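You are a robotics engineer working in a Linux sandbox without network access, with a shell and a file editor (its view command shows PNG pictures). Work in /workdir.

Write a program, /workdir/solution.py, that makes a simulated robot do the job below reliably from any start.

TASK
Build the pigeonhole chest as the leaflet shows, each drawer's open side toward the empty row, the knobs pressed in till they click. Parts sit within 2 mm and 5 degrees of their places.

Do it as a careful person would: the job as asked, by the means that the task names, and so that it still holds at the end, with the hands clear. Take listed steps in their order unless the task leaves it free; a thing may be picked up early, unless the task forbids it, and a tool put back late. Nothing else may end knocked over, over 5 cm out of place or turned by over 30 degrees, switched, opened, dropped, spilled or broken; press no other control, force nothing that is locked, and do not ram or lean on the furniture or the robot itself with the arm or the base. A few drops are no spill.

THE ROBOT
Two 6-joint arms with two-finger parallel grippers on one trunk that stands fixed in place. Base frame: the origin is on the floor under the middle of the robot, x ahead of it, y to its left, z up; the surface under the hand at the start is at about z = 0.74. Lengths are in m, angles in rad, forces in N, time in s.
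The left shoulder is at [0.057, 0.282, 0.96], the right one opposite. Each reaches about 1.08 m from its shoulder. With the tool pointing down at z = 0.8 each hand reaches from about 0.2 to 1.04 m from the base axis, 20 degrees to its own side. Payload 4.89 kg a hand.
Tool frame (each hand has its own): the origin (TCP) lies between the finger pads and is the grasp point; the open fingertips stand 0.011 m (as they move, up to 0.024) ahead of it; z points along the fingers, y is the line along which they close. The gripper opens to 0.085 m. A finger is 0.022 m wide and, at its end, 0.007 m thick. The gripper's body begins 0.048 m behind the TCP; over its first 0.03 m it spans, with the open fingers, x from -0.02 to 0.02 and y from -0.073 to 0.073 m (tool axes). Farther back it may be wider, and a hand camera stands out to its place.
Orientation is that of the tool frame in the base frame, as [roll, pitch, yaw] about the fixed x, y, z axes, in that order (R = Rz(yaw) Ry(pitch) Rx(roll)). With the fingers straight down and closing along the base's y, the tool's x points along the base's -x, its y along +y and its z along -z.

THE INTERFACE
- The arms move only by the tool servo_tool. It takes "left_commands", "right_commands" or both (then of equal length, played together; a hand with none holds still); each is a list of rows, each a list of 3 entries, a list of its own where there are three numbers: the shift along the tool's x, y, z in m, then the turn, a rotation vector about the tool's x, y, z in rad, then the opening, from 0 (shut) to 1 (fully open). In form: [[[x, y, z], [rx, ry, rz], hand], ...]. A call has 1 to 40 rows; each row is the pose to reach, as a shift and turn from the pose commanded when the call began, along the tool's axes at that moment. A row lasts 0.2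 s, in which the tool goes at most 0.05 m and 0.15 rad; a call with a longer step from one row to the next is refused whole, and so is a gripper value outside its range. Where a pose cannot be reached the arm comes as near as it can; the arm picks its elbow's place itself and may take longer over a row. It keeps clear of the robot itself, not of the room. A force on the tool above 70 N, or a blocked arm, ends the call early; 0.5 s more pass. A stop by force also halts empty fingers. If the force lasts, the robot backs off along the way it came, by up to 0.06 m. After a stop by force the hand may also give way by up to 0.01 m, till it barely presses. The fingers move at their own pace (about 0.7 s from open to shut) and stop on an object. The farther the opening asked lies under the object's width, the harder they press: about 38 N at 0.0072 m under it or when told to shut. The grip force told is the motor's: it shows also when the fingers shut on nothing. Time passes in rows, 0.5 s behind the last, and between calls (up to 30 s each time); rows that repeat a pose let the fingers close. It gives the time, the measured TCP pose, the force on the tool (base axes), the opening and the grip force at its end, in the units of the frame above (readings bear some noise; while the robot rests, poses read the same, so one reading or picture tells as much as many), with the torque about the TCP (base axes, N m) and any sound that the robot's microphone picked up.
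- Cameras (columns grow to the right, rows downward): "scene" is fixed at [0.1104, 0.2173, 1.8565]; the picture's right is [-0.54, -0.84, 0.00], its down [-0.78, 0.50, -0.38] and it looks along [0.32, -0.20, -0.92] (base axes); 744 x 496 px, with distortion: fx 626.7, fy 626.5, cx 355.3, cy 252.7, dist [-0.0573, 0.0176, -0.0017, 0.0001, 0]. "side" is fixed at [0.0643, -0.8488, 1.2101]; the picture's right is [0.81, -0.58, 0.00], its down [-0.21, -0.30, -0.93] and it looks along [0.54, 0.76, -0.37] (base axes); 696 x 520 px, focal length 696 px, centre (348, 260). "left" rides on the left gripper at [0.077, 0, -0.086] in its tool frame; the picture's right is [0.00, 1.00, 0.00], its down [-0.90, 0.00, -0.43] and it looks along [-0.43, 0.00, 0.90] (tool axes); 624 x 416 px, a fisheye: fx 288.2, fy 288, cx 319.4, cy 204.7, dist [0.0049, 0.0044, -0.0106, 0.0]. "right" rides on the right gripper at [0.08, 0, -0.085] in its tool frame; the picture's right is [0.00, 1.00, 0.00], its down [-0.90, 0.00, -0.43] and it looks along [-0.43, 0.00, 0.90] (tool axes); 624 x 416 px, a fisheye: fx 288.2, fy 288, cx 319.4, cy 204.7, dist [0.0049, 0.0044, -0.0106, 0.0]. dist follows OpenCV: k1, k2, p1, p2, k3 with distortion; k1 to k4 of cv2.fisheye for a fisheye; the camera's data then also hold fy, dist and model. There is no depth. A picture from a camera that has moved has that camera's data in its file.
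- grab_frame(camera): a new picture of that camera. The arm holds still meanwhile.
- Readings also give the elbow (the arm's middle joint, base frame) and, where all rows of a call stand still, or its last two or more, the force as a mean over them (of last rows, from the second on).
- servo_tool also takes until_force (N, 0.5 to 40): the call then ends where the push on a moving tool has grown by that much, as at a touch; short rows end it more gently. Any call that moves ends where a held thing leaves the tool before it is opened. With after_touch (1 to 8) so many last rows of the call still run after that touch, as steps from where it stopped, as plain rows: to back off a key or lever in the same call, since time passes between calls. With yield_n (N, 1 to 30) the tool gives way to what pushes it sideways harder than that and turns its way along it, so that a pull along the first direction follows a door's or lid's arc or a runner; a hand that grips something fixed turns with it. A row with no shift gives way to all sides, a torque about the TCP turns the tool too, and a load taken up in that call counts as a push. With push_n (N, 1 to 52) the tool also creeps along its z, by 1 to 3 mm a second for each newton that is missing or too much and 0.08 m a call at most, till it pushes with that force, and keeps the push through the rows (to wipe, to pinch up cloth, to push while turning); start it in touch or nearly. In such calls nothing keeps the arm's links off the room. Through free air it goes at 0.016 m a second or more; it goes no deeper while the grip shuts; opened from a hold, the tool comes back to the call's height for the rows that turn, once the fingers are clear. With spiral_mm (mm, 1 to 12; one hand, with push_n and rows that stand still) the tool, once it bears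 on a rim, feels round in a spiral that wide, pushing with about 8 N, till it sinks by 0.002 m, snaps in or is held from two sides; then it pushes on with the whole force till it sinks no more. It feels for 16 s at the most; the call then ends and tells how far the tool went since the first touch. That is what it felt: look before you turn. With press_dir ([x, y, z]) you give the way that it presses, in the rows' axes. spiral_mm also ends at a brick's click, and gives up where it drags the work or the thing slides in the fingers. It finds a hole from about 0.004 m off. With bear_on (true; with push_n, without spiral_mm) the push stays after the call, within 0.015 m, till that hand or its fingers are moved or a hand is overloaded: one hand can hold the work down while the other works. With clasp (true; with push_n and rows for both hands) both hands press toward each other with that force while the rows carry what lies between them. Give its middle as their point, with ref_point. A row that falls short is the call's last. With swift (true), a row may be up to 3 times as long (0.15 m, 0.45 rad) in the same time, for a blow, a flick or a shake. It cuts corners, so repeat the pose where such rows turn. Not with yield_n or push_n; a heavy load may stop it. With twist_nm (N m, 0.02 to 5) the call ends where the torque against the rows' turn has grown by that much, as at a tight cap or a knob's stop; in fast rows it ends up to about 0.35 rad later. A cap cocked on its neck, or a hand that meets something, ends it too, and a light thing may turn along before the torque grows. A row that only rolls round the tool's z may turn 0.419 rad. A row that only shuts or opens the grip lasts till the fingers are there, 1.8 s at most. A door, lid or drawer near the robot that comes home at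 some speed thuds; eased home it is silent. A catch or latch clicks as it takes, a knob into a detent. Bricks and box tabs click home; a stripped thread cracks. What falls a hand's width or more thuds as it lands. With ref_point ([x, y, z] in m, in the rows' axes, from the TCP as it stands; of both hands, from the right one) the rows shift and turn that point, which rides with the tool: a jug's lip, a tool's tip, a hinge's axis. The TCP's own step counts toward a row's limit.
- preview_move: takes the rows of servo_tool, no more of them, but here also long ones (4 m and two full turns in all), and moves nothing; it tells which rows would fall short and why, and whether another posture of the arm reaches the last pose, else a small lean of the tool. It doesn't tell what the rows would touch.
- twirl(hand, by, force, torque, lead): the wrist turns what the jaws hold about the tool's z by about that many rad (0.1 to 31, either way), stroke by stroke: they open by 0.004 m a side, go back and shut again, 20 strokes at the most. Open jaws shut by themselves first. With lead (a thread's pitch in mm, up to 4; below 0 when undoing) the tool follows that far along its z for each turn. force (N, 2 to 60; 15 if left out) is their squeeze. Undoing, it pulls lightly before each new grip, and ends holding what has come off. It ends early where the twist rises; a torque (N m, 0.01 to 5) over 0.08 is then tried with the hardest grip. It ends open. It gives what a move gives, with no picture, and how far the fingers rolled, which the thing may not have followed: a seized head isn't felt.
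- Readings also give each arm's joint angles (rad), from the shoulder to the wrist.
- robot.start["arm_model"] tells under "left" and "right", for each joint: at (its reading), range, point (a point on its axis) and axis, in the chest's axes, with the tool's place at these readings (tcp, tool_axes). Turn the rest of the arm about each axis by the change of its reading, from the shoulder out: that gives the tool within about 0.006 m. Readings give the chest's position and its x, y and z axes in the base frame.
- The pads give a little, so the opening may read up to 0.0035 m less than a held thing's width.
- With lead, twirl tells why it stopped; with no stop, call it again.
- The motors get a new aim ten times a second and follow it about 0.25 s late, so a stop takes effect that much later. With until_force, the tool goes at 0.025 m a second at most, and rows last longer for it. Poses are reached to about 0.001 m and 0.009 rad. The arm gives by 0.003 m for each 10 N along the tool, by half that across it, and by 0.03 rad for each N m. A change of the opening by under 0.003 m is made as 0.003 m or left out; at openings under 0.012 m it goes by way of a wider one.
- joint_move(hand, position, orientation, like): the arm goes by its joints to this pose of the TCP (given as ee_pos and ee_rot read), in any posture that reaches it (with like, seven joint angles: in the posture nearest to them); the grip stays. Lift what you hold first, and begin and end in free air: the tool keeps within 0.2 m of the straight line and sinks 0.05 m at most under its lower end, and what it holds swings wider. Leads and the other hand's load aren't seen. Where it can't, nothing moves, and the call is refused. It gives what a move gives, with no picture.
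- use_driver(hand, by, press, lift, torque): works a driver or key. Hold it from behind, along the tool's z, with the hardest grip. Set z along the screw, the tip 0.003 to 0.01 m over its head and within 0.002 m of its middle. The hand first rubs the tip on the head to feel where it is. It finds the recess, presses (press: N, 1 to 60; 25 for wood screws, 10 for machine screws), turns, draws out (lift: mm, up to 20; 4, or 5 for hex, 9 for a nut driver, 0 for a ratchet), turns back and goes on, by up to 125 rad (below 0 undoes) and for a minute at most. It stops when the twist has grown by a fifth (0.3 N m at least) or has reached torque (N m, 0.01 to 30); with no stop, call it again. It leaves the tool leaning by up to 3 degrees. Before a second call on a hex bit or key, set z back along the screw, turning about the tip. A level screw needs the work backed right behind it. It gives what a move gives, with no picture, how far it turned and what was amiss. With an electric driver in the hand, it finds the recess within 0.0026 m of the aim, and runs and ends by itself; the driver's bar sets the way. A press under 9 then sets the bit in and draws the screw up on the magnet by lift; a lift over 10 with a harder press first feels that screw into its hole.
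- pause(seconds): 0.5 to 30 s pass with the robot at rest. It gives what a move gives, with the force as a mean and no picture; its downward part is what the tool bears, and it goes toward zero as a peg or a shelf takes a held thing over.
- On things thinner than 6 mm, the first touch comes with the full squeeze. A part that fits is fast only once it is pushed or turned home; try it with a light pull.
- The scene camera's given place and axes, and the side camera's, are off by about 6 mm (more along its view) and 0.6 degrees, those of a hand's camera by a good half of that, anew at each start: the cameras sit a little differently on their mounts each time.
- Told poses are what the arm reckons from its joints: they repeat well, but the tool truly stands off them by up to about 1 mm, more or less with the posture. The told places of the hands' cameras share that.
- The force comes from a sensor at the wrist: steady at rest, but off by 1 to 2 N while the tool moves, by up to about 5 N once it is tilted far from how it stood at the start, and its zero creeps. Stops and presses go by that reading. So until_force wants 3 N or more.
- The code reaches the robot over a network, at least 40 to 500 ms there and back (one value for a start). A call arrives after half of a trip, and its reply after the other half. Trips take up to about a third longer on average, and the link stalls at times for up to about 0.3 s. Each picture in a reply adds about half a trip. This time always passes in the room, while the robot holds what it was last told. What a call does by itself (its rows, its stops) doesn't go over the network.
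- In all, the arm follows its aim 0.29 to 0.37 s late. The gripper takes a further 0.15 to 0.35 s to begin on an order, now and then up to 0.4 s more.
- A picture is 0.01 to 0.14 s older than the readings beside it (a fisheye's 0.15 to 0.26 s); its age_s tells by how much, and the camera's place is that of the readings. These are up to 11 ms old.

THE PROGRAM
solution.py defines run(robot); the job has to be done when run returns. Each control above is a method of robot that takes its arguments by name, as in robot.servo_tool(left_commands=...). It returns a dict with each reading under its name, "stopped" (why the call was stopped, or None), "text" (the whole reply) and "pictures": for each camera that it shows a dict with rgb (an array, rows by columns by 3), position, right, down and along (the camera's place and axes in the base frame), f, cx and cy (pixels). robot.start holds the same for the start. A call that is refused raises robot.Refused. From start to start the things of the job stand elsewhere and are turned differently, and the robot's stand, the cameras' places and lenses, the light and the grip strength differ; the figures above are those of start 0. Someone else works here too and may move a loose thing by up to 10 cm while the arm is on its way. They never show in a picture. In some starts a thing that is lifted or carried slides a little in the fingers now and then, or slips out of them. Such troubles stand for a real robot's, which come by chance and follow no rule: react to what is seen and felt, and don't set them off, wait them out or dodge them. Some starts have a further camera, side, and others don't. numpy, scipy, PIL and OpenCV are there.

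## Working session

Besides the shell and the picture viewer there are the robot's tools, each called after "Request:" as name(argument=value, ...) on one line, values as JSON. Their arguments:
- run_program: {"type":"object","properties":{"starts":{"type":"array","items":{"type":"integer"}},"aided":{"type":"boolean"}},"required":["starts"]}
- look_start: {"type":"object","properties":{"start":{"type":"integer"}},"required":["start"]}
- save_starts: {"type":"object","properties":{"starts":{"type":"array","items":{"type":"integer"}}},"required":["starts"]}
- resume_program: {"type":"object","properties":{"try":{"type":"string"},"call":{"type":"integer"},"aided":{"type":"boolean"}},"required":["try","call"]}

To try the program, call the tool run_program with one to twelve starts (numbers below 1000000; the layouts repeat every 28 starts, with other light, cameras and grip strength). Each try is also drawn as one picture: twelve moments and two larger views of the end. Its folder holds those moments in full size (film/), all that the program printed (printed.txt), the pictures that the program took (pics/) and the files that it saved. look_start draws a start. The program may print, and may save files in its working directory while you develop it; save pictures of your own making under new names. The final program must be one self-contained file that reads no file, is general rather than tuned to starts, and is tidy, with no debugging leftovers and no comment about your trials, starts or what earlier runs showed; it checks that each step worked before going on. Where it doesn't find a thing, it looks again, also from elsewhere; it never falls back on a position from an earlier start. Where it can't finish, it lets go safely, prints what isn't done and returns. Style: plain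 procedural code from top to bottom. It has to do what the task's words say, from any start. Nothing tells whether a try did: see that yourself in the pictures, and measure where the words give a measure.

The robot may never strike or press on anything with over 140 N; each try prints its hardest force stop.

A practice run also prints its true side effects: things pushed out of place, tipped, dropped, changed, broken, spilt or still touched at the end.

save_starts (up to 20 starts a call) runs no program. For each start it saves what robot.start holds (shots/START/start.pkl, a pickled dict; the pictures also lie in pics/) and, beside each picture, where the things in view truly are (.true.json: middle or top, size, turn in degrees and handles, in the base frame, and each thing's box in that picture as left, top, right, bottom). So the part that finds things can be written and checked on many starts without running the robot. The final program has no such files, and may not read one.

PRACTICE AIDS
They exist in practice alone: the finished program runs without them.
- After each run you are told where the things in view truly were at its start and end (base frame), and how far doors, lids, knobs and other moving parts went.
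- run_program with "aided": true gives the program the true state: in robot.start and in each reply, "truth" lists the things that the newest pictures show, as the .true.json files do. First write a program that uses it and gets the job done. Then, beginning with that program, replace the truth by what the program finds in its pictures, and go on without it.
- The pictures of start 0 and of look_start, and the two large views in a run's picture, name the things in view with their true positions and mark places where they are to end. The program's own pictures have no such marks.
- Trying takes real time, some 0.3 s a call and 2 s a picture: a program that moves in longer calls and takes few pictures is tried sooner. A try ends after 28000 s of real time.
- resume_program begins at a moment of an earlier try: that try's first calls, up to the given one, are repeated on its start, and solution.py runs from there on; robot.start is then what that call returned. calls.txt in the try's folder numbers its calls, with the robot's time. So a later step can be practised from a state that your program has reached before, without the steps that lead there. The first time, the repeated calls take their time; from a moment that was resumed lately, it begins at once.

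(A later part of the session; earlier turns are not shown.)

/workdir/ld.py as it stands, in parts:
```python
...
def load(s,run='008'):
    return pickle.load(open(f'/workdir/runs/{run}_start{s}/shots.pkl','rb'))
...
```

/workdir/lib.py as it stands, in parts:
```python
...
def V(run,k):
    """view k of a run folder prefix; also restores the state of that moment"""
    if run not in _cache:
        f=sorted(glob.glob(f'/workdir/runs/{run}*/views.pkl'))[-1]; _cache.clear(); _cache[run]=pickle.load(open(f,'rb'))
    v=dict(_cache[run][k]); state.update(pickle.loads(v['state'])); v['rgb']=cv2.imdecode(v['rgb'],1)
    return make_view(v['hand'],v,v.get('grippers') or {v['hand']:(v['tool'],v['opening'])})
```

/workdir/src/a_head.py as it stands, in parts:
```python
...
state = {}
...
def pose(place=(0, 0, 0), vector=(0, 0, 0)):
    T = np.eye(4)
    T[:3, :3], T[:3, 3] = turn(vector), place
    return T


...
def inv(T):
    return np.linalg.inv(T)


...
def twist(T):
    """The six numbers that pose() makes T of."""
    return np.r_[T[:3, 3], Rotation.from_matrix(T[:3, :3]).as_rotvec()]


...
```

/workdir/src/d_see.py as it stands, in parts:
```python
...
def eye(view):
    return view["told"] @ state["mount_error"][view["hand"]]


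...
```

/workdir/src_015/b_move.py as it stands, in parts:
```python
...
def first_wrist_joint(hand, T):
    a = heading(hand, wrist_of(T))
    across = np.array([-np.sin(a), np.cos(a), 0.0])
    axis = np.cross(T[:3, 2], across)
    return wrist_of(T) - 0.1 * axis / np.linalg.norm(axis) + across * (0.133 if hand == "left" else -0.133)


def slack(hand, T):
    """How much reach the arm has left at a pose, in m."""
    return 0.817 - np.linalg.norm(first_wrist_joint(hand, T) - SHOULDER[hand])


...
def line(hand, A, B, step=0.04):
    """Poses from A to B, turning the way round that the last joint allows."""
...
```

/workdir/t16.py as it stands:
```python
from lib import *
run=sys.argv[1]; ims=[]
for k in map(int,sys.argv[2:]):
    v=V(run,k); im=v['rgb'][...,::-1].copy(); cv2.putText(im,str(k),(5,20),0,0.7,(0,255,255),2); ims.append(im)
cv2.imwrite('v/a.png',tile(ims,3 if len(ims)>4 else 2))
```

Request:
run_program(starts=[85,88,97,105,91,89,87,94])

```text
start 85: the program ran to its end; ended at 1546 s after 594 calls; force stops 0; side effects: none; picture: runs/016_start85/film.png
truly, at the start (base frame, m): pigeonhole case middle [0.675, -0.05, 0.782], turned -90.0 degrees; slotted shelf middle [0.66, 0.22, 0.781], turned -90.0 degrees; slotted shelf middle [0.7, 0.22, 0.781], turned -90.0 degrees; slotted upright middle [0.74, 0.22, 0.781], turned -90.0 degrees; slotted upright middle [0.78, 0.22, 0.781], turned -90.0 degrees; small drawer middle [0.587, -0.239, 0.775], turned 32.0 degrees; small drawer middle [0.578, -0.374, 0.775], turned 86.0 degrees; small drawer middle [0.63, -0.484, 0.775], turned -141.0 degrees; small drawer middle [0.697, -0.389, 0.775], turned -11.0 degrees; small drawer middle [0.745, -0.506, 0.775], turned -17.0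 degrees; small drawer middle [0.745, -0.235, 0.775], turned -82.0 degrees; edge strip middle [0.458, 0.084, 0.745], turned 88.0 degrees; edge strip middle [0.501, -0.281, 0.745], turned -82.0 degrees; maple knob middle [0.617, 0.192, 0.75], turned 124.0 degrees; maple knob middle [0.522, -0.132, 0.75], turned 3.0 degrees; maple knob middle [0.54, 0.099, 0.75], turned 35.0 degrees
truly, at the end (base frame, m): pigeonhole case middle [0.675, -0.05, 0.782], turned -90.0 degrees; slotted shelf middle [0.703, -0.05, 0.781], turned -90.0 degrees; slotted shelf middle [0.647, -0.05, 0.781], turned -90.0 degrees; slotted upright middle [0.675, -0.082, 0.781], turned 0.0 degrees; slotted upright middle [0.675, -0.019, 0.781], turned 0.0 degrees; small drawer middle [0.675, 0.012, 0.781], turned -90.0 degrees; small drawer middle [0.731, 0.012, 0.781], turned -90.0 degrees; small drawer middle [0.731, -0.05, 0.781], turned -90.0 degrees; small drawer middle [0.675, -0.05, 0.781], turned -90.0 degrees; small drawer middle [0.675, -0.112, 0.781], turned -90.0 degrees; small drawer middle [0.731, -0.113, 0.781], turned -90.0 degrees; edge strip middle [0.765, -0.05, 0.821], turned 90.0 degrees; edge strip middle [0.585, -0.05, 0.821], turned -90.0 degrees; maple knob middle [0.675, 0.012, 0.823], turned 114.0 degrees; maple knob middle [0.675, -0.112, 0.823], turned 137.0 degrees; maple knob middle [0.731, -0.113, 0.823], turned 136.0 degrees

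start 88: the program ran to its end; ended at 2228 s after 837 calls; force stops 0; side effects: none; picture: runs/016_start88/film.png
truly, at the start (base frame, m): pigeonhole case middle [0.601, -0.026, 0.782], turned -173.0 degrees; slotted shelf middle [0.56, 0.22, 0.781], turned -90.0 degrees; slotted shelf middle [0.6, 0.22, 0.781], turned -90.0 degrees; slotted upright middle [0.64, 0.22, 0.781], turned -90.0 degrees; slotted upright middle [0.68, 0.22, 0.781], turned -90.0 degrees; small drawer middle [0.435, -0.227, 0.775], turned -134.0 degrees; small drawer middle [0.439, -0.401, 0.775], turned 155.0 degrees; small drawer middle [0.556, -0.308, 0.775], turned -93.0 degrees; small drawer middle [0.673, -0.192, 0.775], turned 124.0 degrees; small drawer middle [0.722, -0.344, 0.775], turned 40.0 degrees; small drawer middle [0.591, -0.408, 0.775], turned 137.0 degrees; edge strip middle [0.445, -0.024, 0.745], turned -97.0 degrees; edge strip middle [0.477, -0.5, 0.745], turned -2.0 degrees; maple knob middle [0.418, 0.305, 0.753], turned 101.0 degrees; maple knob middle [0.427, 0.389, 0.75], turned 138.0 degrees; maple knob middle [0.526, 0.129, 0.75], turned 77.0 degrees
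truly, at the end (base frame, m): pigeonhole case middle [0.602, -0.027, 0.782], turned -173.0 degrees; slotted shelf middle [0.605, -0.055, 0.781], turned -173.0 degrees; slotted shelf middle [0.598, 0.002, 0.781], turned -173.0 degrees; slotted upright middle [0.571, -0.03, 0.781], turned -83.0 degrees; slotted upright middle [0.633, -0.023, 0.781], turned -83.0 degrees; small drawer middle [0.609, -0.082, 0.781], turned -173.0 degrees; small drawer middle [0.54, -0.034, 0.781], turned -173.0 degrees; small drawer middle [0.67, -0.074, 0.781], turned -173.0 degrees; small drawer middle [0.547, -0.09, 0.781], turned -173.0 degrees; small drawer middle [0.663, -0.019, 0.781], turned -173.0 degrees; small drawer middle [0.602, -0.027, 0.781], turned -173.0 degrees; edge strip middle [0.59, 0.063, 0.821], turned -173.0 degrees; edge strip middle [0.613, -0.116, 0.821], turned 7.0 degrees; maple knob middle [0.54, -0.034, 0.823], turned 154.0 degrees; maple knob middle [0.67, -0.074, 0.823], turned 145.0 degrees; maple knob middle [0.602, -0.027, 0.823], turned -148.0 degrees

start 97: the program ran to its end; ended at 2524 s after 889 calls; force stops 0; side effects: none; picture: runs/016_start97/film.png
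truly, at the start (base frame, m): pigeonhole case middle [0.675, -0.05, 0.782], turned -90.0 degrees; slotted shelf middle [0.66, 0.22, 0.781], turned -90.0 degrees; slotted shelf middle [0.7, 0.22, 0.781], turned -90.0 degrees; slotted upright middle [0.74, 0.22, 0.781], turned -90.0 degrees; slotted upright middle [0.78, 0.22, 0.781], turned -90.0 degrees; small drawer middle [0.505, -0.08, 0.775], turned 71.0 degrees; small drawer middle [0.607, -0.294, 0.775], turned 38.0 degrees; small drawer middle [0.628, -0.393, 0.775], turned 45.0 degrees; small drawer middle [0.732, -0.221, 0.775], turned -169.0 degrees; small drawer middle [0.723, -0.445, 0.775], turned 153.0 degrees; small drawer middle [0.882, -0.36, 0.775], turned 11.0 degrees; edge strip middle [0.687, 0.093, 0.745], turned -1.0 degrees; edge strip middle [0.545, -0.295, 0.745], turned -90.0 degrees; maple knob middle [0.827, 0.217, 0.75], turned 146.0 degrees; maple knob middle [0.621, 0.212, 0.756], turned -24.0 degrees; maple knob middle [0.501, 0.157, 0.75], turned -113.0 degrees
truly, at the end (base frame, m): pigeonhole case middle [0.675, -0.05, 0.782], turned -90.0 degrees; slotted shelf middle [0.703, -0.05, 0.781], turned -90.0 degrees; slotted shelf middle [0.647, -0.05, 0.781], turned -90.0 degrees; slotted upright middle [0.675, -0.081, 0.781], turned 0.0 degrees; slotted upright middle [0.675, -0.019, 0.781], turned 0.0 degrees; small drawer middle [0.731, -0.05, 0.781], turned -90.0 degrees; small drawer middle [0.732, -0.112, 0.781], turned -90.0 degrees; small drawer middle [0.732, 0.012, 0.781], turned -90.0 degrees; small drawer middle [0.675, -0.05, 0.781], turned -90.0 degrees; small drawer middle [0.675, 0.013, 0.781], turned -90.0 degrees; small drawer middle [0.675, -0.112, 0.781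], turned -90.0 degrees; edge strip middle [0.586, -0.049, 0.821], turned -90.0 degrees; edge strip middle [0.766, -0.05, 0.821], turned -90.0 degrees; maple knob middle [0.675, 0.013, 0.823], turned 163.0 degrees; maple knob middle [0.675, -0.112, 0.823], turned 97.0 degrees; maple knob middle [0.732, -0.112, 0.823], turned 79.0 degrees

start 105: the program ran to its end; ended at 2094 s after 768 calls; force stops 0; side effects: none; picture: runs/016_start105/film.png
truly, at the start (base frame, m): pigeonhole case middle [0.759, 0.035, 0.782], turned -82.0 degrees; slotted shelf middle [0.71, 0.27, 0.781], turned -90.0 degrees; slotted shelf middle [0.75, 0.27, 0.781], turned -90.0 degrees; slotted upright middle [0.79, 0.27, 0.781], turned -90.0 degrees; slotted upright middle [0.83, 0.27, 0.781], turned -90.0 degrees; small drawer middle [0.954, -0.439, 0.775], turned 63.0 degrees; small drawer middle [0.792, -0.505, 0.775], turned 110.0 degrees; small drawer middle [0.597, -0.203, 0.775], turned 128.0 degrees; small drawer middle [0.724, -0.257, 0.775], turned 154.0 degrees; small drawer middle [0.868, -0.268, 0.775], turned 23.0 degrees; small drawer middle [0.781, -0.158, 0.775], turned -74.0 degrees; edge strip middle [0.563, -0.035, 0.745], turned 81.0 degrees; edge strip middle [0.628, -0.363, 0.745], turned -108.0 degrees; maple knob middle [0.674, 0.194, 0.75], turned -167.0 degrees; maple knob middle [0.539, 0.116, 0.75], turned 47.0 degrees; maple knob middle [0.6, 0.42, 0.75], turned -45.0 degrees
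truly, at the end (base frame, m): pigeonhole case middle [0.758, 0.035, 0.782], turned -82.0 degrees; slotted shelf middle [0.786, 0.039, 0.781], turned -82.0 degrees; slotted shelf middle [0.73, 0.031, 0.781], turned -82.0 degrees; slotted upright middle [0.762, 0.004, 0.781], turned 8.0 degrees; slotted upright middle [0.754, 0.065, 0.781], turned 8.0 degrees; small drawer middle [0.766, -0.027, 0.781], turned -82.0 degrees; small drawer middle [0.822, -0.019, 0.781], turned -82.0 degrees; small drawer middle [0.805, 0.104, 0.781], turned -82.0 degrees; small drawer middle [0.75, 0.096, 0.781], turned -82.0 degrees; small drawer middle [0.759, 0.035, 0.781], turned -82.0 degrees; small drawer middle [0.813, 0.043, 0.781], turned -82.0 degrees; edge strip middle [0.848, 0.047, 0.821], turned 98.0 degrees; edge strip middle [0.669, 0.022, 0.821], turned -82.0 degrees; maple knob middle [0.759, 0.035, 0.823], turned 146.0 degrees; maple knob middle [0.805, 0.104, 0.823], turned 144.0 degrees; maple knob middle [0.813, 0.043, 0.823], turned 141.0 degrees

start 91: the program ran to its end; ended at 1539 s after 602 calls; force stops 0; side effects: none; picture: runs/016_start91/film.png
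truly, at the start (base frame, m): pigeonhole case middle [0.734, 0.058, 0.782], turned -177.0 degrees; slotted shelf middle [0.71, 0.32, 0.781], turned -90.0 degrees; slotted shelf middle [0.75, 0.32, 0.781], turned -90.0 degrees; slotted upright middle [0.79, 0.32, 0.781], turned -90.0 degrees; slotted upright middle [0.83, 0.32, 0.781], turned -90.0 degrees; small drawer middle [0.686, -0.141, 0.775], turned -54.0 degrees; small drawer middle [0.836, -0.139, 0.775], turned 76.0 degrees; small drawer middle [0.947, -0.207, 0.775], turned -103.0 degrees; small drawer middle [0.699, -0.421, 0.775], turned -149.0 degrees; small drawer middle [0.779, -0.274, 0.775], turned -151.0 degrees; small drawer middle [0.797, -0.453, 0.775], turned -19.0 degrees; edge strip middle [0.555, 0.052, 0.745], turned -99.0 degrees; edge strip middle [0.587, -0.231, 0.745], turned -77.0 degrees; maple knob middle [0.536, 0.192, 0.75], turned 98.0 degrees; maple knob middle [0.675, 0.199, 0.75], turned 26.0 degrees; maple knob middle [0.585, 0.197, 0.75], turned 1.0 degrees
truly, at the end (base frame, m): pigeonhole case middle [0.734, 0.057, 0.782], turned -177.0 degrees; slotted shelf middle [0.735, 0.029, 0.781], turned -177.0 degrees; slotted shelf middle [0.733, 0.085, 0.781], turned -177.0 degrees; slotted upright middle [0.703, 0.056, 0.781], turned 93.0 degrees; slotted upright middle [0.765, 0.059, 0.781], turned 93.0 degrees; small drawer middle [0.799, 0.004, 0.781], turned -177.0 degrees; small drawer middle [0.675, -0.002, 0.781], turned -177.0 degrees; small drawer middle [0.672, 0.054, 0.781], turned -177.0 degrees; small drawer middle [0.737, 0.001, 0.781], turned -177.0 degrees; small drawer middle [0.796, 0.06, 0.781], turned -177.0 degrees; small drawer middle [0.734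, 0.057, 0.781], turned -177.0 degrees; edge strip middle [0.729, 0.147, 0.821], turned 3.0 degrees; edge strip middle [0.738, -0.033, 0.821], turned 3.0 degrees; maple knob middle [0.796, 0.06, 0.823], turned 131.0 degrees; maple knob middle [0.672, 0.054, 0.823], turned -144.0 degrees; maple knob middle [0.799, 0.004, 0.823], turned 140.0 degrees

start 89: the program ran to its end; ended at 2035 s after 708 calls; force stops 0; side effects: pigeon drawer1 on the floor; picture: runs/016_start89/film.png
truly, at the start (base frame, m): pigeonhole case middle [0.568, 0.058, 0.782], turned -90.0 degrees; slotted shelf middle [0.56, 0.32, 0.781], turned -90.0 degrees; slotted shelf middle [0.6, 0.32, 0.781], turned -90.0 degrees; slotted upright middle [0.64, 0.32, 0.781], turned -90.0 degrees; slotted upright middle [0.68, 0.32, 0.781], turned -90.0 degrees; small drawer middle [0.613, -0.16, 0.775], turned -161.0 degrees; small drawer middle [0.445, -0.455, 0.775], turned -75.0 degrees; small drawer middle [0.494, -0.153, 0.775], turned -98.0 degrees; small drawer middle [0.544, -0.267, 0.775], turned -146.0 degrees; small drawer middle [0.733, -0.234, 0.775], turned -33.0 degrees; small drawer middle [0.596, -0.37, 0.775], turned -151.0 degrees; edge strip middle [0.362, 0.077, 0.745], turned -86.0 degrees; edge strip middle [0.411, -0.158, 0.745], turned -74.0 degrees; maple knob middle [0.434, 0.162, 0.75], turned 98.0 degrees; maple knob middle [0.639, 0.205, 0.75], turned 125.0 degrees; maple knob middle [0.423, 0.006, 0.75], turned -37.0 degrees
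truly, at the end (base frame, m): pigeonhole case middle [0.567, 0.058, 0.782], turned -90.0 degrees; slotted shelf middle [0.595, 0.058, 0.781], turned 90.0 degrees; slotted shelf middle [0.539, 0.058, 0.781], turned 90.0 degrees; slotted upright middle [0.566, 0.027, 0.781], turned -180.0 degrees; slotted upright middle [0.566, 0.089, 0.781], turned -180.0 degrees; small drawer middle [0.567, 0.12, 0.781], turned -90.0 degrees; small drawer middle [0.648, -0.992, 0.024], turned 112.0 degrees; small drawer middle [0.622, 0.12, 0.781], turned -90.0 degrees; small drawer middle [0.526, -0.154, 0.764], turned -175.0 degrees; small drawer middle [0.623, -0.004, 0.781], turned -90.0 degrees; small drawer middle [0.623, 0.058, 0.781], turned -89.0 degrees; edge strip middle [0.657, 0.058, 0.821], turned -90.0 degrees; edge strip middle [0.477, 0.057, 0.821], turned -90.0 degrees; maple knob middle [0.434, 0.162, 0.75], turned 98.0 degrees; maple knob middle [0.639, 0.205, 0.75], turned 125.0 degrees; maple knob middle [0.423, 0.006, 0.75], turned -37.0 degrees
Not finished: a drawer could not be fitted. Still to fit: 2 x drawer, 6 x knob.

start 87: the program ran to its end; ended at 1714 s after 669 calls; force stops 0; side effects: none; picture: runs/016_start87/film.png
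truly, at the start (base frame, m): pigeonhole case middle [0.675, -0.05, 0.782], turned -90.0 degrees; slotted shelf middle [0.66, 0.22, 0.781], turned -90.0 degrees; slotted shelf middle [0.7, 0.22, 0.781], turned -90.0 degrees; slotted upright middle [0.74, 0.22, 0.781], turned -90.0 degrees; slotted upright middle [0.78, 0.22, 0.781], turned -90.0 degrees; small drawer middle [0.785, -0.296, 0.775], turned 88.0 degrees; small drawer middle [0.611, -0.328, 0.775], turned -6.0 degrees; small drawer middle [0.59, -0.535, 0.775], turned 96.0 degrees; small drawer middle [0.884, -0.412, 0.775], turned -39.0 degrees; small drawer middle [0.637, -0.43, 0.775], turned 122.0 degrees; small drawer middle [0.686, -0.55, 0.775], turned -10.0 degrees; edge strip middle [0.54, -0.049, 0.745], turned -94.0 degrees; edge strip middle [0.642, -0.222, 0.745], turned -3.0 degrees; maple knob middle [0.488, -0.052, 0.75], turned 87.0 degrees; maple knob middle [0.772, 0.086, 0.75], turned 162.0 degrees; maple knob middle [0.649, 0.094, 0.75], turned 80.0 degrees
truly, at the end (base frame, m): pigeonhole case middle [0.675, -0.05, 0.782], turned -90.0 degrees; slotted shelf middle [0.703, -0.05, 0.781], turned -90.0 degrees; slotted shelf middle [0.647, -0.05, 0.781], turned -90.0 degrees; slotted upright middle [0.675, -0.081, 0.781], turned 0.0 degrees; slotted upright middle [0.675, -0.019, 0.781], turned 0.0 degrees; small drawer middle [0.674, 0.012, 0.781], turned -90.0 degrees; small drawer middle [0.675, -0.049, 0.781], turned -90.0 degrees; small drawer middle [0.73, 0.012, 0.781], turned -90.0 degrees; small drawer middle [0.675, -0.112, 0.781], turned -90.0 degrees; small drawer middle [0.73, -0.05, 0.781], turned -90.0 degrees; small drawer middle [0.731, -0.112, 0.781],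 turned -90.0 degrees; edge strip middle [0.585, -0.05, 0.821], turned -90.0 degrees; edge strip middle [0.765, -0.051, 0.821], turned 90.0 degrees; maple knob middle [0.73, -0.05, 0.823], turned -179.0 degrees; maple knob middle [0.674, 0.012, 0.823], turned 163.0 degrees; maple knob middle [0.675, -0.049, 0.823], turned 141.0 degrees

start 94: the program ran to its end; ended at 1222 s after 463 calls; force stops 0; side effects: none; picture: runs/016_start94/film.png
truly, at the start (base frame, m): pigeonhole case middle [0.676, 0.07, 0.782], turned -93.0 degrees; slotted shelf middle [0.66, 0.37, 0.781], turned -90.0 degrees; slotted shelf middle [0.7, 0.37, 0.781], turned -90.0 degrees; slotted upright middle [0.74, 0.37, 0.781], turned -90.0 degrees; slotted upright middle [0.78, 0.37, 0.781], turned -90.0 degrees; small drawer middle [0.664, -0.108, 0.775], turned -76.0 degrees; small drawer middle [0.861, -0.205, 0.775], turned -18.0 degrees; small drawer middle [0.708, -0.248, 0.775], turned 9.0 degrees; small drawer middle [0.85, -0.287, 0.775], turned -64.0 degrees; small drawer middle [0.588, -0.224, 0.775], turned 91.0 degrees; small drawer middle [0.757, -0.378, 0.775], turned -33.0 degrees; edge strip middle [0.502, 0.1, 0.745], turned -116.0 degrees; edge strip middle [0.505, -0.259, 0.745], turned -73.0 degrees; maple knob middle [0.832, 0.366, 0.75], turned 96.0 degrees; maple knob middle [0.612, 0.259, 0.75], turned 154.0 degrees; maple knob middle [0.521, 0.466, 0.75], turned 156.0 degrees
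truly, at the end (base frame, m): pigeonhole case middle [0.677, 0.07, 0.782], turned -93.0 degrees; slotted shelf middle [0.705, 0.068, 0.781], turned 87.0 degrees; slotted shelf middle [0.649, 0.071, 0.781], turned 87.0 degrees; slotted upright middle [0.676, 0.038, 0.781], turned 177.0 degrees; slotted upright middle [0.679, 0.101, 0.781], turned 177.0 degrees; small drawer middle [0.736, 0.129, 0.781], turned -93.0 degrees; small drawer middle [0.674, 0.008, 0.781], turned -93.0 degrees; small drawer middle [0.677, 0.07, 0.781], turned -93.0 degrees; small drawer middle [0.73, 0.004, 0.781], turned -93.0 degrees; small drawer middle [0.733, 0.066, 0.781], turned -93.0 degrees; small drawer middle [0.679, 0.131, 0.781], turned -93.0 degrees; edge strip middle [0.767, 0.065, 0.821], turned -93.0 degrees; edge strip middle [0.587, 0.074, 0.821], turned 87.0 degrees; maple knob middle [0.832, 0.366, 0.75], turned 96.0 degrees; maple knob middle [0.612, 0.259, 0.75], turned 154.0 degrees; maple knob middle [0.733, 0.066, 0.823], turned 7.0 degrees
Not finished: a knob does not sit in its place. Still to fit: 5 x knob.
```

```bash
cd /workdir; cat > lg.sh <<'E'
for d in runs/$1_start*; do echo "== $d"; grep -E "MISHAP|HALT|SHORT|thud|GIVEUP|DONE|CRASH|RETHINK|relocate|drag|blocked" $d/log.txt | sed 's/; the commanded pose is now the measured one//' | cut -c1-${2:-90} | awk '{k=$3 $4 $5 $6 $7; if(k==p){n++} else {if(n)print "     (+" n ")"; n=0; print}; p=k} END{if(n)print "     (+" n ")"}'; done
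E
sh lg.sh 016 84
```

```text
== runs/016_start105
 509 v69 HALT  stopped in row 4 (left hand): the held thing left the tool
 511 v69 MISHAP the part slipped out of the fingers
 566 v74 MISHAP the fingers did not close on the part
1220 v157 MISHAP the part is not where it was
     (+4)
1570 v201 relocate knob left [0.87 0.26 0.75 -0.20 0.22 1.43] [0.01 -0.01 0.02 2.07 
1613 v203 SHORT ['left hand out of reach, approached as far as the arm can: row 9 (r
1618 v204 MISHAP the part is not where it was
1704 v214 MISHAP there is no room for the fingers
     (+2)
1824 v231 relocate knob left [0.68 0.20 0.75 0.00 0.00 -2.86] [0.01 0.01 0.02 2.06 -
1894 v234 MISHAP the part is not where it was
1910 v237 relocate knob left [0.70 0.45 0.75 0.00 0.00 -2.09] [0.01 -0.01 0.02 -2.22
2084 v255 DONE
== runs/016_start85
1270 v155 relocate knob left [0.81 0.06 0.75 -0.07 0.26 0.49] [-0.00 0.00 0.02 0.00 
1317 v157 SHORT ['left hand out of reach, approached as far as the arm can: row 5 (r
     (+1)
1331 v158 MISHAP the fingers did not close on the part
1424 v170 relocate knob left [0.62 0.18 0.75 -0.00 0.00 2.19] [0.01 -0.00 0.02 2.79 
1536 v179 DONE
== runs/016_start87
 421 v58 drag right [-0.00 0.00 0.03 2.22 2.22 -0.00] [-0.0 40.0 0.0 0.0 -0.0 80.0]
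 487 v61 blocked [0.10 -0.10 0.70]
 487 v61 MISHAP something is in the way
1143 v145 relocate knob left [0.49 0.15 0.75 0.09 0.26 -0.72] [0.00 -0.00 0.02 -1.11
1247 v156 relocate knob right [0.78 0.08 0.75 -0.37 0.07 2.81] [0.01 -0.00 0.02 2.22
1265 v157 MISHAP the part is not where it was
1284 v160 relocate knob left [0.78 0.08 0.75 -0.37 0.06 2.76] [0.01 -0.01 0.02 -2.22
1333 v162 SHORT ['left hand out of reach, approached as far as the arm can: row 5 (r
     (+1)
1346 v163 MISHAP the fingers did not close on the part
1431 v173 relocate knob left [0.65 0.09 0.75 -0.00 0.00 1.41] [0.00 0.00 0.02 3.13 0
1484 v176 MISHAP the part is not where it was
1569 v186 relocate knob left [0.83 0.20 0.75 -0.00 -0.00 -1.41] [0.01 -0.00 0.02 -1.
1604 v188 SHORT ['left hand out of reach, approached as far as the arm can: row 6 (r
     (+1)
1617 v189 MISHAP the fingers did not close on the part
1703 v201 DONE
== runs/016_start88
 381 v50 MISHAP the fingers did not close on the part
 465 v61 RETHINK
 465 v61 drag left [-0.00 0.00 0.03 2.22 2.22 -0.00] [-9.6 23.1 0.0 0.0 -0.0 -50.0]
1131 v146 SHORT ["left hand out of reach, approached as far as the arm can: row 29 (
     (+2)
1144 v147 MISHAP the fingers did not close on the part
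1180 v151 MISHAP the part is not where it was
1196 v154 SHORT ["left hand out of reach, approached as far as the arm can: row 11 (
     (+2)
1216 v155 MISHAP the fingers did not close on the part
1308 v166 SHORT ["left hand out of reach, approached as far as the arm can: row 25 (
     (+2)
1321 v167 MISHAP the fingers did not close on the part
1359 v171 MISHAP the part is not where it was
     (+2)
1577 v199 relocate knob right [0.53 0.12 0.75 -0.00 0.00 1.35] [-0.01 0.00 0.02 0.00
1680 v208 relocate knob left [0.52 0.18 0.75 -0.12 0.25 0.93] [0.00 0.00 0.02 1.43 2
1741 v211 HALT  stopped in row 7 (left hand): the held thing left the tool
1741 v211 SOUND ['heard: thud']
1743 v211 MISHAP the part slipped out of the fingers
1837 v225 SHORT ["left hand out of reach, approached as far as the arm can: row 30 (
     (+2)
1851 v226 MISHAP the fingers did not close on the part
1936 v237 SHORT ["left hand out of reach, approached as far as the arm can: row 25 (
     (+2)
1950 v238 MISHAP the fingers did not close on the part
1966 v241 SHORT ["left hand out of reach, approached as far as the arm can: row 10 (
     (+2)
1987 v242 MISHAP the fingers did not close on the part
1987 v242 SHORT ['left hand out of reach, approached as far as the arm can: row 31 (
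2073 v253 SHORT ["left hand out of reach, approached as far as the arm can: row 25 (
     (+2)
2086 v254 MISHAP the fingers did not close on the part
2103 v257 relocate knob left [0.41 0.31 0.75 0.11 0.25 -0.66] [-0.01 0.00 0.02 0.00 
2218 v268 DONE
== runs/016_start89
 591 v83 HALT  stopped in row 4 (right hand): the held thing left the tool
 591 v83 SOUND ['heard: thud']
 593 v83 MISHAP the part slipped out of the fingers
 593 v83 SOUND ['heard: thud']
 698 v98 HALT  stopped in row 5 (right hand): the held thing left the tool
 700 v98 MISHAP the part slipped out of the fingers
 856 v118 MISHAP the drawer is not as it was seen before
     (+14)
1531 v217 MISHAP there is no room for the fingers
1583 v221 MISHAP the drawer is not as it was seen before
     (+7)
2002 v284 GIVEUP a drawer could not be fitted
== runs/016_start91
1167 v142 relocate knob left [0.52 0.24 0.75 -0.37 -0.00 2.71] [0.00 -0.00 0.02 -3.1
1274 v151 relocate knob left [0.92 0.41 0.75 0.00 0.00 -1.70] [0.00 0.00 0.02 0.00 3
1311 v153 SHORT ['left hand out of reach, approached as far as the arm can: row 7 (r
     (+1)
1325 v154 MISHAP the fingers did not close on the part
1414 v164 relocate knob left [0.67 0.20 0.75 -0.02 0.27 0.57] [0.01 0.01 0.02 2.06 2
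1529 v177 DONE
== runs/016_start94
 483 v61 HALT  stopped in row 4 (right hand): the held thing left the tool
 485 v61 MISHAP the part slipped out of the fingers
1212 v143 GIVEUP a knob does not sit in its place
== runs/016_start97
 442 v58 relocate knob left [0.51 0.07 0.75 -0.01 0.27 0.12] [0.00 0.00 0.02 0.00 3.
 490 v60 relocate knob left [0.51 0.17 0.75 -0.00 -0.00 -1.97] [0.01 -0.01 0.02 -2.6
 529 v62 MISHAP there is no room for the fingers
     (+2)
 642 v79 relocate knob left [0.81 0.02 0.75 0.22 0.20 -1.65] [0.01 0.00 0.02 -2.32 2
 705 v81 MISHAP there is no room for the fingers
     (+1)
 747 v87 relocate knob left [0.55 0.02 0.75 0.23 0.22 -1.94] [0.01 -0.01 0.02 -2.06 
 771 v88 MISHAP the part is not where it was
 821 v99 MISHAP there is no room for the fingers
     (+10)
1297 v156 drag left [-0.00 0.00 0.03 2.22 2.22 -0.00] [-15.3 37.0 -0.0 0.0 0.0 -0.0]
1815 v227 MISHAP the part could not be lined up
2176 v273 relocate knob left [0.62 0.21 0.75 -0.00 0.00 0.47] [0.00 -0.00 0.02 0.73 
2224 v275 relocate knob left [0.72 0.39 0.75 0.00 0.00 -1.72] [0.01 0.00 0.02 -2.22 
2384 v291 relocate knob left [0.83 0.21 0.75 0.00 -0.00 2.53] [0.00 -0.00 0.02 3.03 
2424 v293 SHORT ['left hand out of reach, approached as far as the arm can: row 6 (r
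2428 v294 MISHAP the part is not where it was
2513 v304 DONE
```

```bash
cd /workdir && for r in 016_start105 016_start88 016_start89 016_start94 014_start3; do echo == $r; grep -B3 -A1 "HALT" runs/$r/log.txt | cut -c1-130; done; grep -n -B6 -A2 " 591\.\| 590\.\| 698\." runs/016_start89/calls.txt | head -40
```

```text
== 016_start105
 492 v68 PLAN drawer left 3.886 [0.60 -0.20 0.74 -0.00 0.00 2.23] [-0.00 -0.00 0.07 -2.22 2.22 0.00]
 503 v69 hover drawer 0.8548 [-0.1 -0.4 -0.2 -0.2 -0.4 2.2]
 509 v69 closed 0.0549 29.3 [-0.30 0.30 0.30]
 509 v69 HALT  stopped in row 4 (left hand): the held thing left the tool; the commanded pose is now the measured one
 511 v69 MISHAP the part slipped out of the fingers
== 016_start88
1728 v210 PLAN knob left 3.654 [0.58 0.38 0.75 -0.00 0.00 2.94] [-0.01 0.00 0.02 2.85 -0.00 1.32]
1734 v211 hover knob 0.4432 [0.8 0.9 0.4 -0.3 267.4 -2.1]
1740 v211 closed 0.0196 24.4 [-2.00 0.30 -0.70]
1741 v211 HALT  stopped in row 7 (left hand): the held thing left the tool; the commanded pose is now the measured one
1741 v211 SOUND ['heard: thud']
== 016_start89
 580 v82 PLAN drawer right 4.1 [0.45 -0.45 0.74 -0.00 0.00 -1.31] [-0.00 -0.00 0.07 -2.22 2.22 0.00]
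 583 v83 hover drawer 0.9082 [-0.2 0.2 -0.3 -0.5 -0.1 0.4]
 590 v83 closed 0.0548 23.4 [-0.50 0.20 3.10]
 591 v83 HALT  stopped in row 4 (right hand): the held thing left the tool; the commanded pose is now the measured one
 591 v83 SOUND ['heard: thud']
--
 687 v97 PLAN drawer right 4.087 [0.54 -0.27 0.74 -0.00 -0.00 -2.55] [-0.00 -0.00 0.07 -2.22 2.22 0.00]
 690 v98 hover drawer 0.7817 [-0.1 0.9 -0.2 -0.2 -0.2 -1.7]
 697 v98 closed 0.0548 24 [0.00 0.40 0.50]
 698 v98 HALT  stopped in row 5 (right hand): the held thing left the tool; the commanded pose is now the measured one
 700 v98 MISHAP the part slipped out of the fingers
== 016_start94
 466 v60 PLAN strip right 3.468 [0.51 -0.26 0.74 0.00 0.00 -1.27] [0.05 0.00 0.03 0.00 3.14 0.00]
 476 v61 hover strip 0.8431 [0.3 -1.6 -0.1 -0.0 0.2 4.5]
 483 v61 closed 0.0179 34.4 [-0.60 0.00 -0.90]
 483 v61 HALT  stopped in row 4 (right hand): the held thing left the tool; the commanded pose is now the measured one
 485 v61 MISHAP the part slipped out of the fingers
== 014_start3
241-241 579.6 s grab_frame
242-242 583.0 s servo_tool
243-243 583.0 s grab_frame
244-244 585.2 s servo_tool
245-245 587.6 s servo_tool
246-246 589.9 s servo_tool
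247:247 591.4 s servo_tool
248-248 593.2 s servo_tool
249-249 597.5 s servo_tool
--
286-286 686.8 s grab_frame
287-287 690.0 s servo_tool
288-288 690.0 s grab_frame
289-289 692.2 s servo_tool
290-290 694.6 s servo_tool
291-291 696.9 s servo_tool
292:292 698.4 s servo_tool
293-293 700.0 s servo_tool
294-294 704.0 s servo_tool
```

```bash
cd /workdir && tail -32 runs/016_start94/log.txt | cut -c1-150; python t16.py 016_start94 138 139 140 141 142 143
```

```text
1099 v136 OFF knob [0.1 0.7 0.6 -0.1 7.9 -3.4] [-0.1 0.1 -0.1 0.1 9.1 3.8] 1.811
1102 v136 down knob 2.645 [-4.20 1.00 -2.60]
1114 v136 SOUND ['heard: snap']
1117 v136 pushed [-6.90 3.00 23.70] -2.163
1120 v136 PRESSED knob 25 -1.763  snap
1121 v136 PLAN knob left 3.379 [0.52 0.47 0.75 0.00 0.00 -2.00] [-0.01 0.00 0.02 2.85 -0.00 1.32]
1132 v137 hover knob 0.4511 [-0.5 1.0 -0.2 -0.0 -1.4 21.4]
1140 v137 closed 0.0196 34.6 [-1.40 1.40 -0.70]
1155 v139 case 0.5571 [-0.1 0.0 -0.6 2.3 -6.1 2.7]
1155 v139 case 0.6815 [1.4 0.9 -0.6 -2.6 -5.3 4.7]
1155 v139   in hand 0.5569 [1.4 0.3 -1.4 -5.7 -69.5 2.9 -1.5] [108, 47]
1155 v139 off [-0.1 0.7 18.7 4.3 -62.4 4.5]
1157 v141 case 0.5466 [-0.2 -0.1 -0.6 0.6 -4.8 0.2]
1157 v141 case 0.683 [1.6 0.8 -0.7 -3.4 -6.4 2.3]
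1157 v141   in hand 0.4681 [0.1 -0.0 -0.1 2.0 18.1 -1.7 -0.4] [108, 39]
1157 v141   in hand 0.4681 [0.1 -0.0 -0.1 2.0 18.1 -1.7 -0.4] [108, 39]
1157 v141   in hand 0.4681 [0.1 -0.0 -0.1 2.0 18.1 -1.7 -0.4] [108, 39]
1157 v141 off [-0.5 -0.1 -0.6 1.3 16.2 2.2]
1168 v141 jiggled [-3.20 0.80 -3.60] [-0.31 -0.55 0.19]
1171 v143 case 0.5296 [-0.1 0.1 -0.5 1.1 -5.4 0.8]
1171 v143 case 0.6859 [1.6 0.9 -0.8 -2.6 -5.6 2.1]
1171 v143   in hand 0.6113 [0.2 0.2 0.1 -0.3 23.7 0.1 0.2] [92, 28]
1171 v143 OFF knob [-1.1 0.1 0.8 1.7 38.6 1.3] [0.2 -0.2 0.1 0.0 -23.7 -0.4] 0.2303
1173 v143 down knob 1.006 [-3.30 0.70 -0.60]
1185 v143 SOUND ['heard: snap']
1188 v143 pushed [-3.50 2.60 25.60] -2.263
1191 v143 PRESSED knob 25 -1.963  snap
1198 v143 pushed [-6.60 3.30 36.00] -2.363
1201 v143 PRESSED knob 35 -1.963  snap
1208 v143 pushed [-12.50 6.40 48.40] -2.663
1210 v143 PRESSED knob 48 -2.063  snap
1212 v143 GIVEUP a knob does not sit in its place
```

View /workdir/v/a.png

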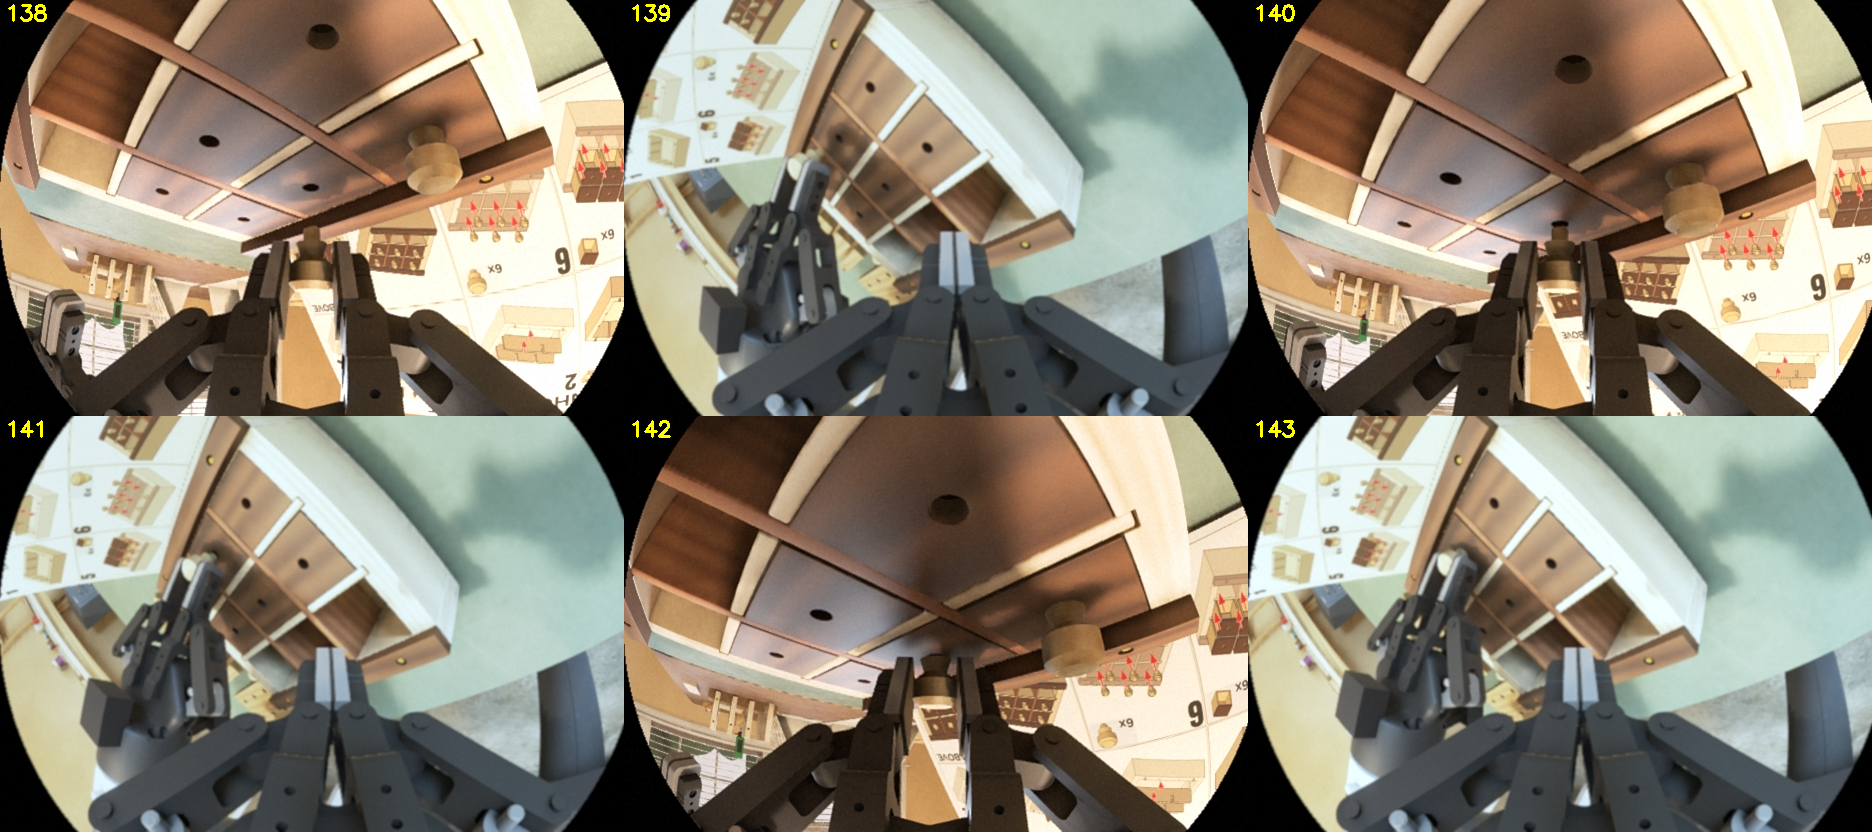

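```bash
cd /workdir && python - <<'E'
import glob,collections,numpy as np
for f in sorted(glob.glob('runs/016*/log.txt')):
    d=collections.defaultdict(list)
    for l in open(f):
        w=l.split()
        if 'PRESSED' in w: d[w[3]].append(float(w[5]))
    print(f[5:17],' '.join('%s %.1f..%.1f'%(k,min(v),max(v)) for k,v in d.items()))
E
for r in 85 87 91 88; do grep -B2 -A3 -m1 "SHORT" runs/016_start$r/log.txt | cut -c1-260; done
```

```text
016_start105 shelf -1.0..-0.8 upright -1.0..-0.9 strip -0.7..-0.2 drawer -0.5..-0.2 knob -1.5..-1.0
016_start85/ shelf -0.8..-0.8 upright -0.8..-0.7 strip -0.3..0.0 drawer -0.2..0.0 knob -1.4..-1.2
016_start87/ shelf -0.3..-0.2 upright -0.5..-0.5 strip -0.7..0.0 drawer -0.7..-0.3 knob -0.9..-0.7
016_start88/ shelf -0.8..-0.8 upright -1.1..-1.1 strip -0.5..-0.4 drawer -0.6..-0.4 knob -1.6..-1.3
016_start89/ shelf -1.3..-1.2 upright -1.1..-1.0 strip -0.6..0.5 drawer -0.8..0.2
016_start91/ shelf -0.8..-0.5 upright -0.7..-0.4 strip -0.3..-0.2 drawer -1.1..-0.3 knob -1.2..-0.8
016_start94/ shelf -1.6..-1.5 upright -1.5..-1.5 strip -1.1..-1.0 drawer -1.1..-0.8 knob -2.1..-1.8
016_start97/ shelf -1.1..-0.9 upright -1.0..-0.9 strip -0.6..-0.5 drawer 0.4..0.6 knob -1.6..-1.2
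1317 v157 stock knob 2 0.75(903,331) 0.49(623,184)
1317 v157 PLAN knob left 3.558 [0.90 0.33 0.75 0.22 0.20 -1.63] [-0.01 0.00 0.02 2.85 -0.00 1.32]
1317 v157 SHORT ['left hand out of reach, approached as far as the arm can: row 5 (row 5: joint 3 at its end (1 is at the shoulder); short by 0.001 m and 0.052 rad)']
1321 v158 hover knob 0.6444 [-0.2 -0.5 0.1 -4.2 -0.8 -14.6]
1321 v158 SHORT ['left hand out of reach, approached as far as the arm can: row 2 (row 2: joint 3 at its end (1 is at the shoulder); short by 0.004 m and 0.052 rad)']
1328 v158 closed 0 31.6 [-0.30 1.30 0.20]
1333 v162 stock knob 3 0.70(647,86) 0.53(904,331) 0.39(834,204)
1333 v162 PLAN knob left 3.551 [0.90 0.33 0.75 0.00 0.00 -1.58] [-0.01 0.00 0.02 2.85 -0.00 1.32]
1333 v162 SHORT ['left hand out of reach, approached as far as the arm can: row 5 (row 5: joint 3 at its end (1 is at the shoulder); short by 0.001 m and 0.052 rad)']
1337 v163 hover knob 0.367 [0.8 -1.8 0.6 2.0 266.5 14.8]
1337 v163 SHORT ['left hand out of reach, approached as far as the arm can: row 2 (row 2: joint 3 at its end (1 is at the shoulder); short by 0.004 m and 0.052 rad)']
1342 v163 closed 0 23.2 [0.00 0.50 0.00]
1311 v153 stock knob 2 0.60(897,480) 0.54(668,196)
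1311 v153 PLAN knob left 3.522 [0.90 0.48 0.75 -0.00 -0.00 -1.03] [-0.01 0.00 0.02 2.85 -0.00 1.32]
1311 v153 SHORT ['left hand out of reach, approached as far as the arm can: row 7 (row 7: joint 3 at its end (1 is at the shoulder); short by 0.001 m and 0.105 rad)']
1315 v154 hover knob 0.6632 [0.7 -0.7 0.6 2.4 267.0 17.8]
1315 v154 SHORT ['left hand out of reach, approached as far as the arm can: row 5 (row 5: joint 3 at its end (1 is at the shoulder); short by 0.004 m and 0.052 rad)']
1322 v154 closed 0 34.2 [0.20 0.10 -0.30]
1124 v146 PRESSED knob 25 -1.563  snap
1125 v146 PLAN knob left 3.141 [0.41 0.31 0.75 0.07 0.27 -0.89] [-0.01 0.00 0.02 2.85 -0.00 1.32]
1131 v146 SHORT ["left hand out of reach, approached as far as the arm can: row 29 (row 29: the arm would meet the robot's body; short by 0.02 m and 0.0 rad)"]
1137 v147 hover knob 0.5099 [0.9 2.6 0.2 52.3 1.7 128.7]
1137 v147 SHORT ["left hand out of reach, approached as far as the arm can: row 1 (row 1: the arm would meet the robot's body; short by 0.005 m and 0.0 rad)"]
1138 v147 SHORT ["left hand out of reach, approached as far as the arm can: row 2 (row 2: the arm would meet the robot's body; short by 0.005 m and 0.0 rad)"]
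```

```bash
cd /workdir && python - <<'E'
import pickle,numpy as np
np.set_printoptions(precision=4,suppress=True)
s=pickle.load(open('shots/0/start.pkl','rb'))
for h in ('left','right'):
    m=s['arm_model'][h]
    for k,v in m.items():
        if isinstance(v,list) and isinstance(v[0],dict):
            for j in v: print(h,j)
        else: print(h,k,v)
print([k for k in s if k not in('pictures','text','arm_model')])
E
```

```text
left at [0.02339, 0.08919, 0.0, 1.58441, 1.6736, 1.57045, 0.02426]
left range [[-2.96706, 2.96706], [-1.65806, 1.95477], [0.0, 0.0], [0.03491, 2.86234], [-1.15192, 4.76475], [-2.96706, 2.96706], [-3.05433, 3.05433]]
left point [[0.06, 0.42, 0.0], [0.0568, 0.282, 0.0], [0.0568, 0.282, 0.0], [0.0977, 0.4121, 0.4233], [0.4875, 0.403, 0.3831], [0.4846, 0.276, 0.3831], [0.5845, 0.2736, 0.2831]]
left axis [[0.0, 0.0, -1.0], [0.0235, 0.9997, 0.0], [0.0, 0.0, 0.0], [0.0235, 0.9997, 0.0], [-0.0235, -0.9997, 0.0], [0.9997, -0.0235, 0.0], [0.0, 0.0004, 1.0]]
left slides [False, False, False, False, False, False, False]
left tcp [0.5845, 0.2735, 0.141]
left tool_axes [[-1.0, -0.0009, 0.0], [-0.0009, 1.0, -0.0004], [0.0, -0.0004, -1.0]]
right at [0.20979, 0.18431, 0.0, 1.70746, 1.89072, 1.5694, 0.21031]
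right range [[-2.96706, 2.96706], [-1.65806, 1.95477], [0.0, 0.0], [0.03491, 2.86234], [-1.15192, 4.76475], [-2.96706, 2.96706], [-3.05433, 3.05433]]
right point [[0.06, -0.42, 0.0], [0.0313, -0.285, 0.0], [0.0313, -0.285, 0.0], [0.1347, -0.3969, 0.4178], [0.4985, -0.3194, 0.2942], [0.4721, -0.1952, 0.2942], [0.5698, -0.1743, 0.1941]]
right axis [[0.0, 0.0, 1.0], [-0.2083, 0.9781, 0.0], [0.0, 0.0, 0.0], [-0.2083, 0.9781, 0.0], [0.2083, -0.9781, 0.0], [-0.9781, -0.2083, 0.001], [-0.0013, 0.0011, -1.0]]
right slides [False, False, False, False, False, False, False]
right tcp [0.5696, -0.1741, 0.052]
right tool_axes [[-1.0, 0.0004, 0.0013], [0.0004, 1.0, 0.0011], [-0.0013, 0.0011, -1.0]]
['stopped', 'time_s', 'left_ee_pos', 'left_ee_rot', 'left_wrist_force', 'left_torque', 'left_grip_width', 'left_gripper_force', 'left_joint angles', 'left_elbow', 'right_ee_pos', 'right_ee_rot', 'right_wrist_force', 'right_torque', 'right_grip_width', 'right_gripper_force', 'right_joint angles', 'right_elbow', 'chest position', 'chest axes']
```

```bash
cd /workdir && cat > kin.py <<'E'
from lib import *
np.set_printoptions(precision=3,suppress=True)
M=pickle.load(open('shots/0/start.pkl','rb'))['arm_model']
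def fk(h,q):
    m=M[h]; T=np.eye(4)
    for k,j in enumerate((0,1,3,4,5,6)):
        p=np.array(m['point'][j]); T=T@pose(p,np.array(m['axis'][j])*(q[k]-m['at'][j]))@pose(-p)
    E=pose(m['tcp']); E[:3,:3]=np.array(m['tool_axes']).T
    return pose((0,0,0.96))@T@E
def ik(h,T,q=None):
    q=np.array(M[h]['at'])[[0,1,3,4,5,6]] if q is None else q; A=fk(h,q)
    for S in line(h,A,T,0.1):
        r=least_squares(lambda q:twist(inv(S)@fk(h,q))*(1,1,1,.3,.3,.3),q); q=r.x
    return q,np.abs(r.fun).max()
if __name__=='__main__':
    for run,k in (('016_start85',158),('016_start91',154),('016_start88',147)):
        v=V(run,k); T=v['tool']; print(twist(T),ik('left',T),slack('left',T),first_wrist_joint('left',T), twist(inv(T)@state['aim']['left']))
E
python kin.py; grep -A9 "PLAN knob left 3.558" runs/016_start85/log.txt | cut -c1-200
```

```text
[ 0.923  0.335  0.925  0.413 -2.981  0.034] (array([-0.066,  1.301,  0.   ,  1.172,  1.539,  0.207]), np.float64(2.953047561549127e-05)) -0.00019483565190892005 [0.846 0.471 1.177] [-0.     0.     0.     0.001 -0.     0.001]
[ 0.917  0.488  0.924  0.915 -2.831  0.092] (array([-0.256,  1.271,  0.059,  1.169,  1.5  ,  0.364]), np.float64(1.3741230375785563e-12)) 0.00022242354253665386 [0.822 0.618 1.179] [-0.     0.    -0.    -0.001 -0.     0.   ]
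[ 0.405  0.318  0.911  2.304 -1.117  1.066] (array([-0.79 , -0.515,  2.772,  2.114,  0.713,  1.384]), np.float64(2.7716173800484967e-10)) 0.6633487866094089 [0.127 0.487 1.081] [-0.072 -0.     0.061 -0.     0.003  0.   ]
1317 v157 PLAN knob left 3.558 [0.90 0.33 0.75 0.22 0.20 -1.63] [-0.01 0.00 0.02 2.85 -0.00 1.32]
1317 v157 SHORT ['left hand out of reach, approached as far as the arm can: row 5 (row 5: joint 3 at its end (1 is at the shoulder); short by 0.001 m and 0.052 rad)']
1321 v158 hover knob 0.6444 [-0.2 -0.5 0.1 -4.2 -0.8 -14.6]
1321 v158 SHORT ['left hand out of reach, approached as far as the arm can: row 2 (row 2: joint 3 at its end (1 is at the shoulder); short by 0.004 m and 0.052 rad)']
1328 v158 closed 0 31.6 [-0.30 1.30 0.20]
1331 v158 MISHAP the fingers did not close on the part
1335 v159 find case 0.5982 [0.0 0.1 0.5 9.0 1.4 5.6]
1346 v161 stock knob 2 0.90(903,331) 0.49(623,184) 0.31(688,171)
1346 v161 PLAN knob left 3.558 [0.90 0.33 0.75 0.22 0.20 -1.63] [-0.01 0.00 0.02 2.85 -0.00 1.32]
1362 v162 hover knob 0.608 [0.5 -0.2 0.1 -3.0 0.4 13.3]
1370 v162 closed 0.0196 40.8 [-1.60 0.50 -0.20]
1384 v164 case 0.4872 [-0.0 -0.0 -0.9 3.7 -0.4 0.2]
1384 v164 case 0.6308 [-0.1 -0.4 -0.5 5.6 0.5 -3.2]
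1384 v164   in hand 0.6575 [0.6 0.3 -0.6 0.7 -63.6 -1.6 -1.2] [107, 50]
1384 v164 off [0.4 0.2 18.0 -0.5 -57.3 0.0]
1387 v166 case 0.4335 [0.6 0.3 -0.8 4.4 -3.0 -0.1]
1387 v166 case 0.6301 [0.0 -0.4 -0.4 5.7 0.7 -3.4]
1387 v166   in hand 0.5351 [0.1 0.1 -0.0 -0.9 23.6 0.4 -0.7] [107, 46]
```

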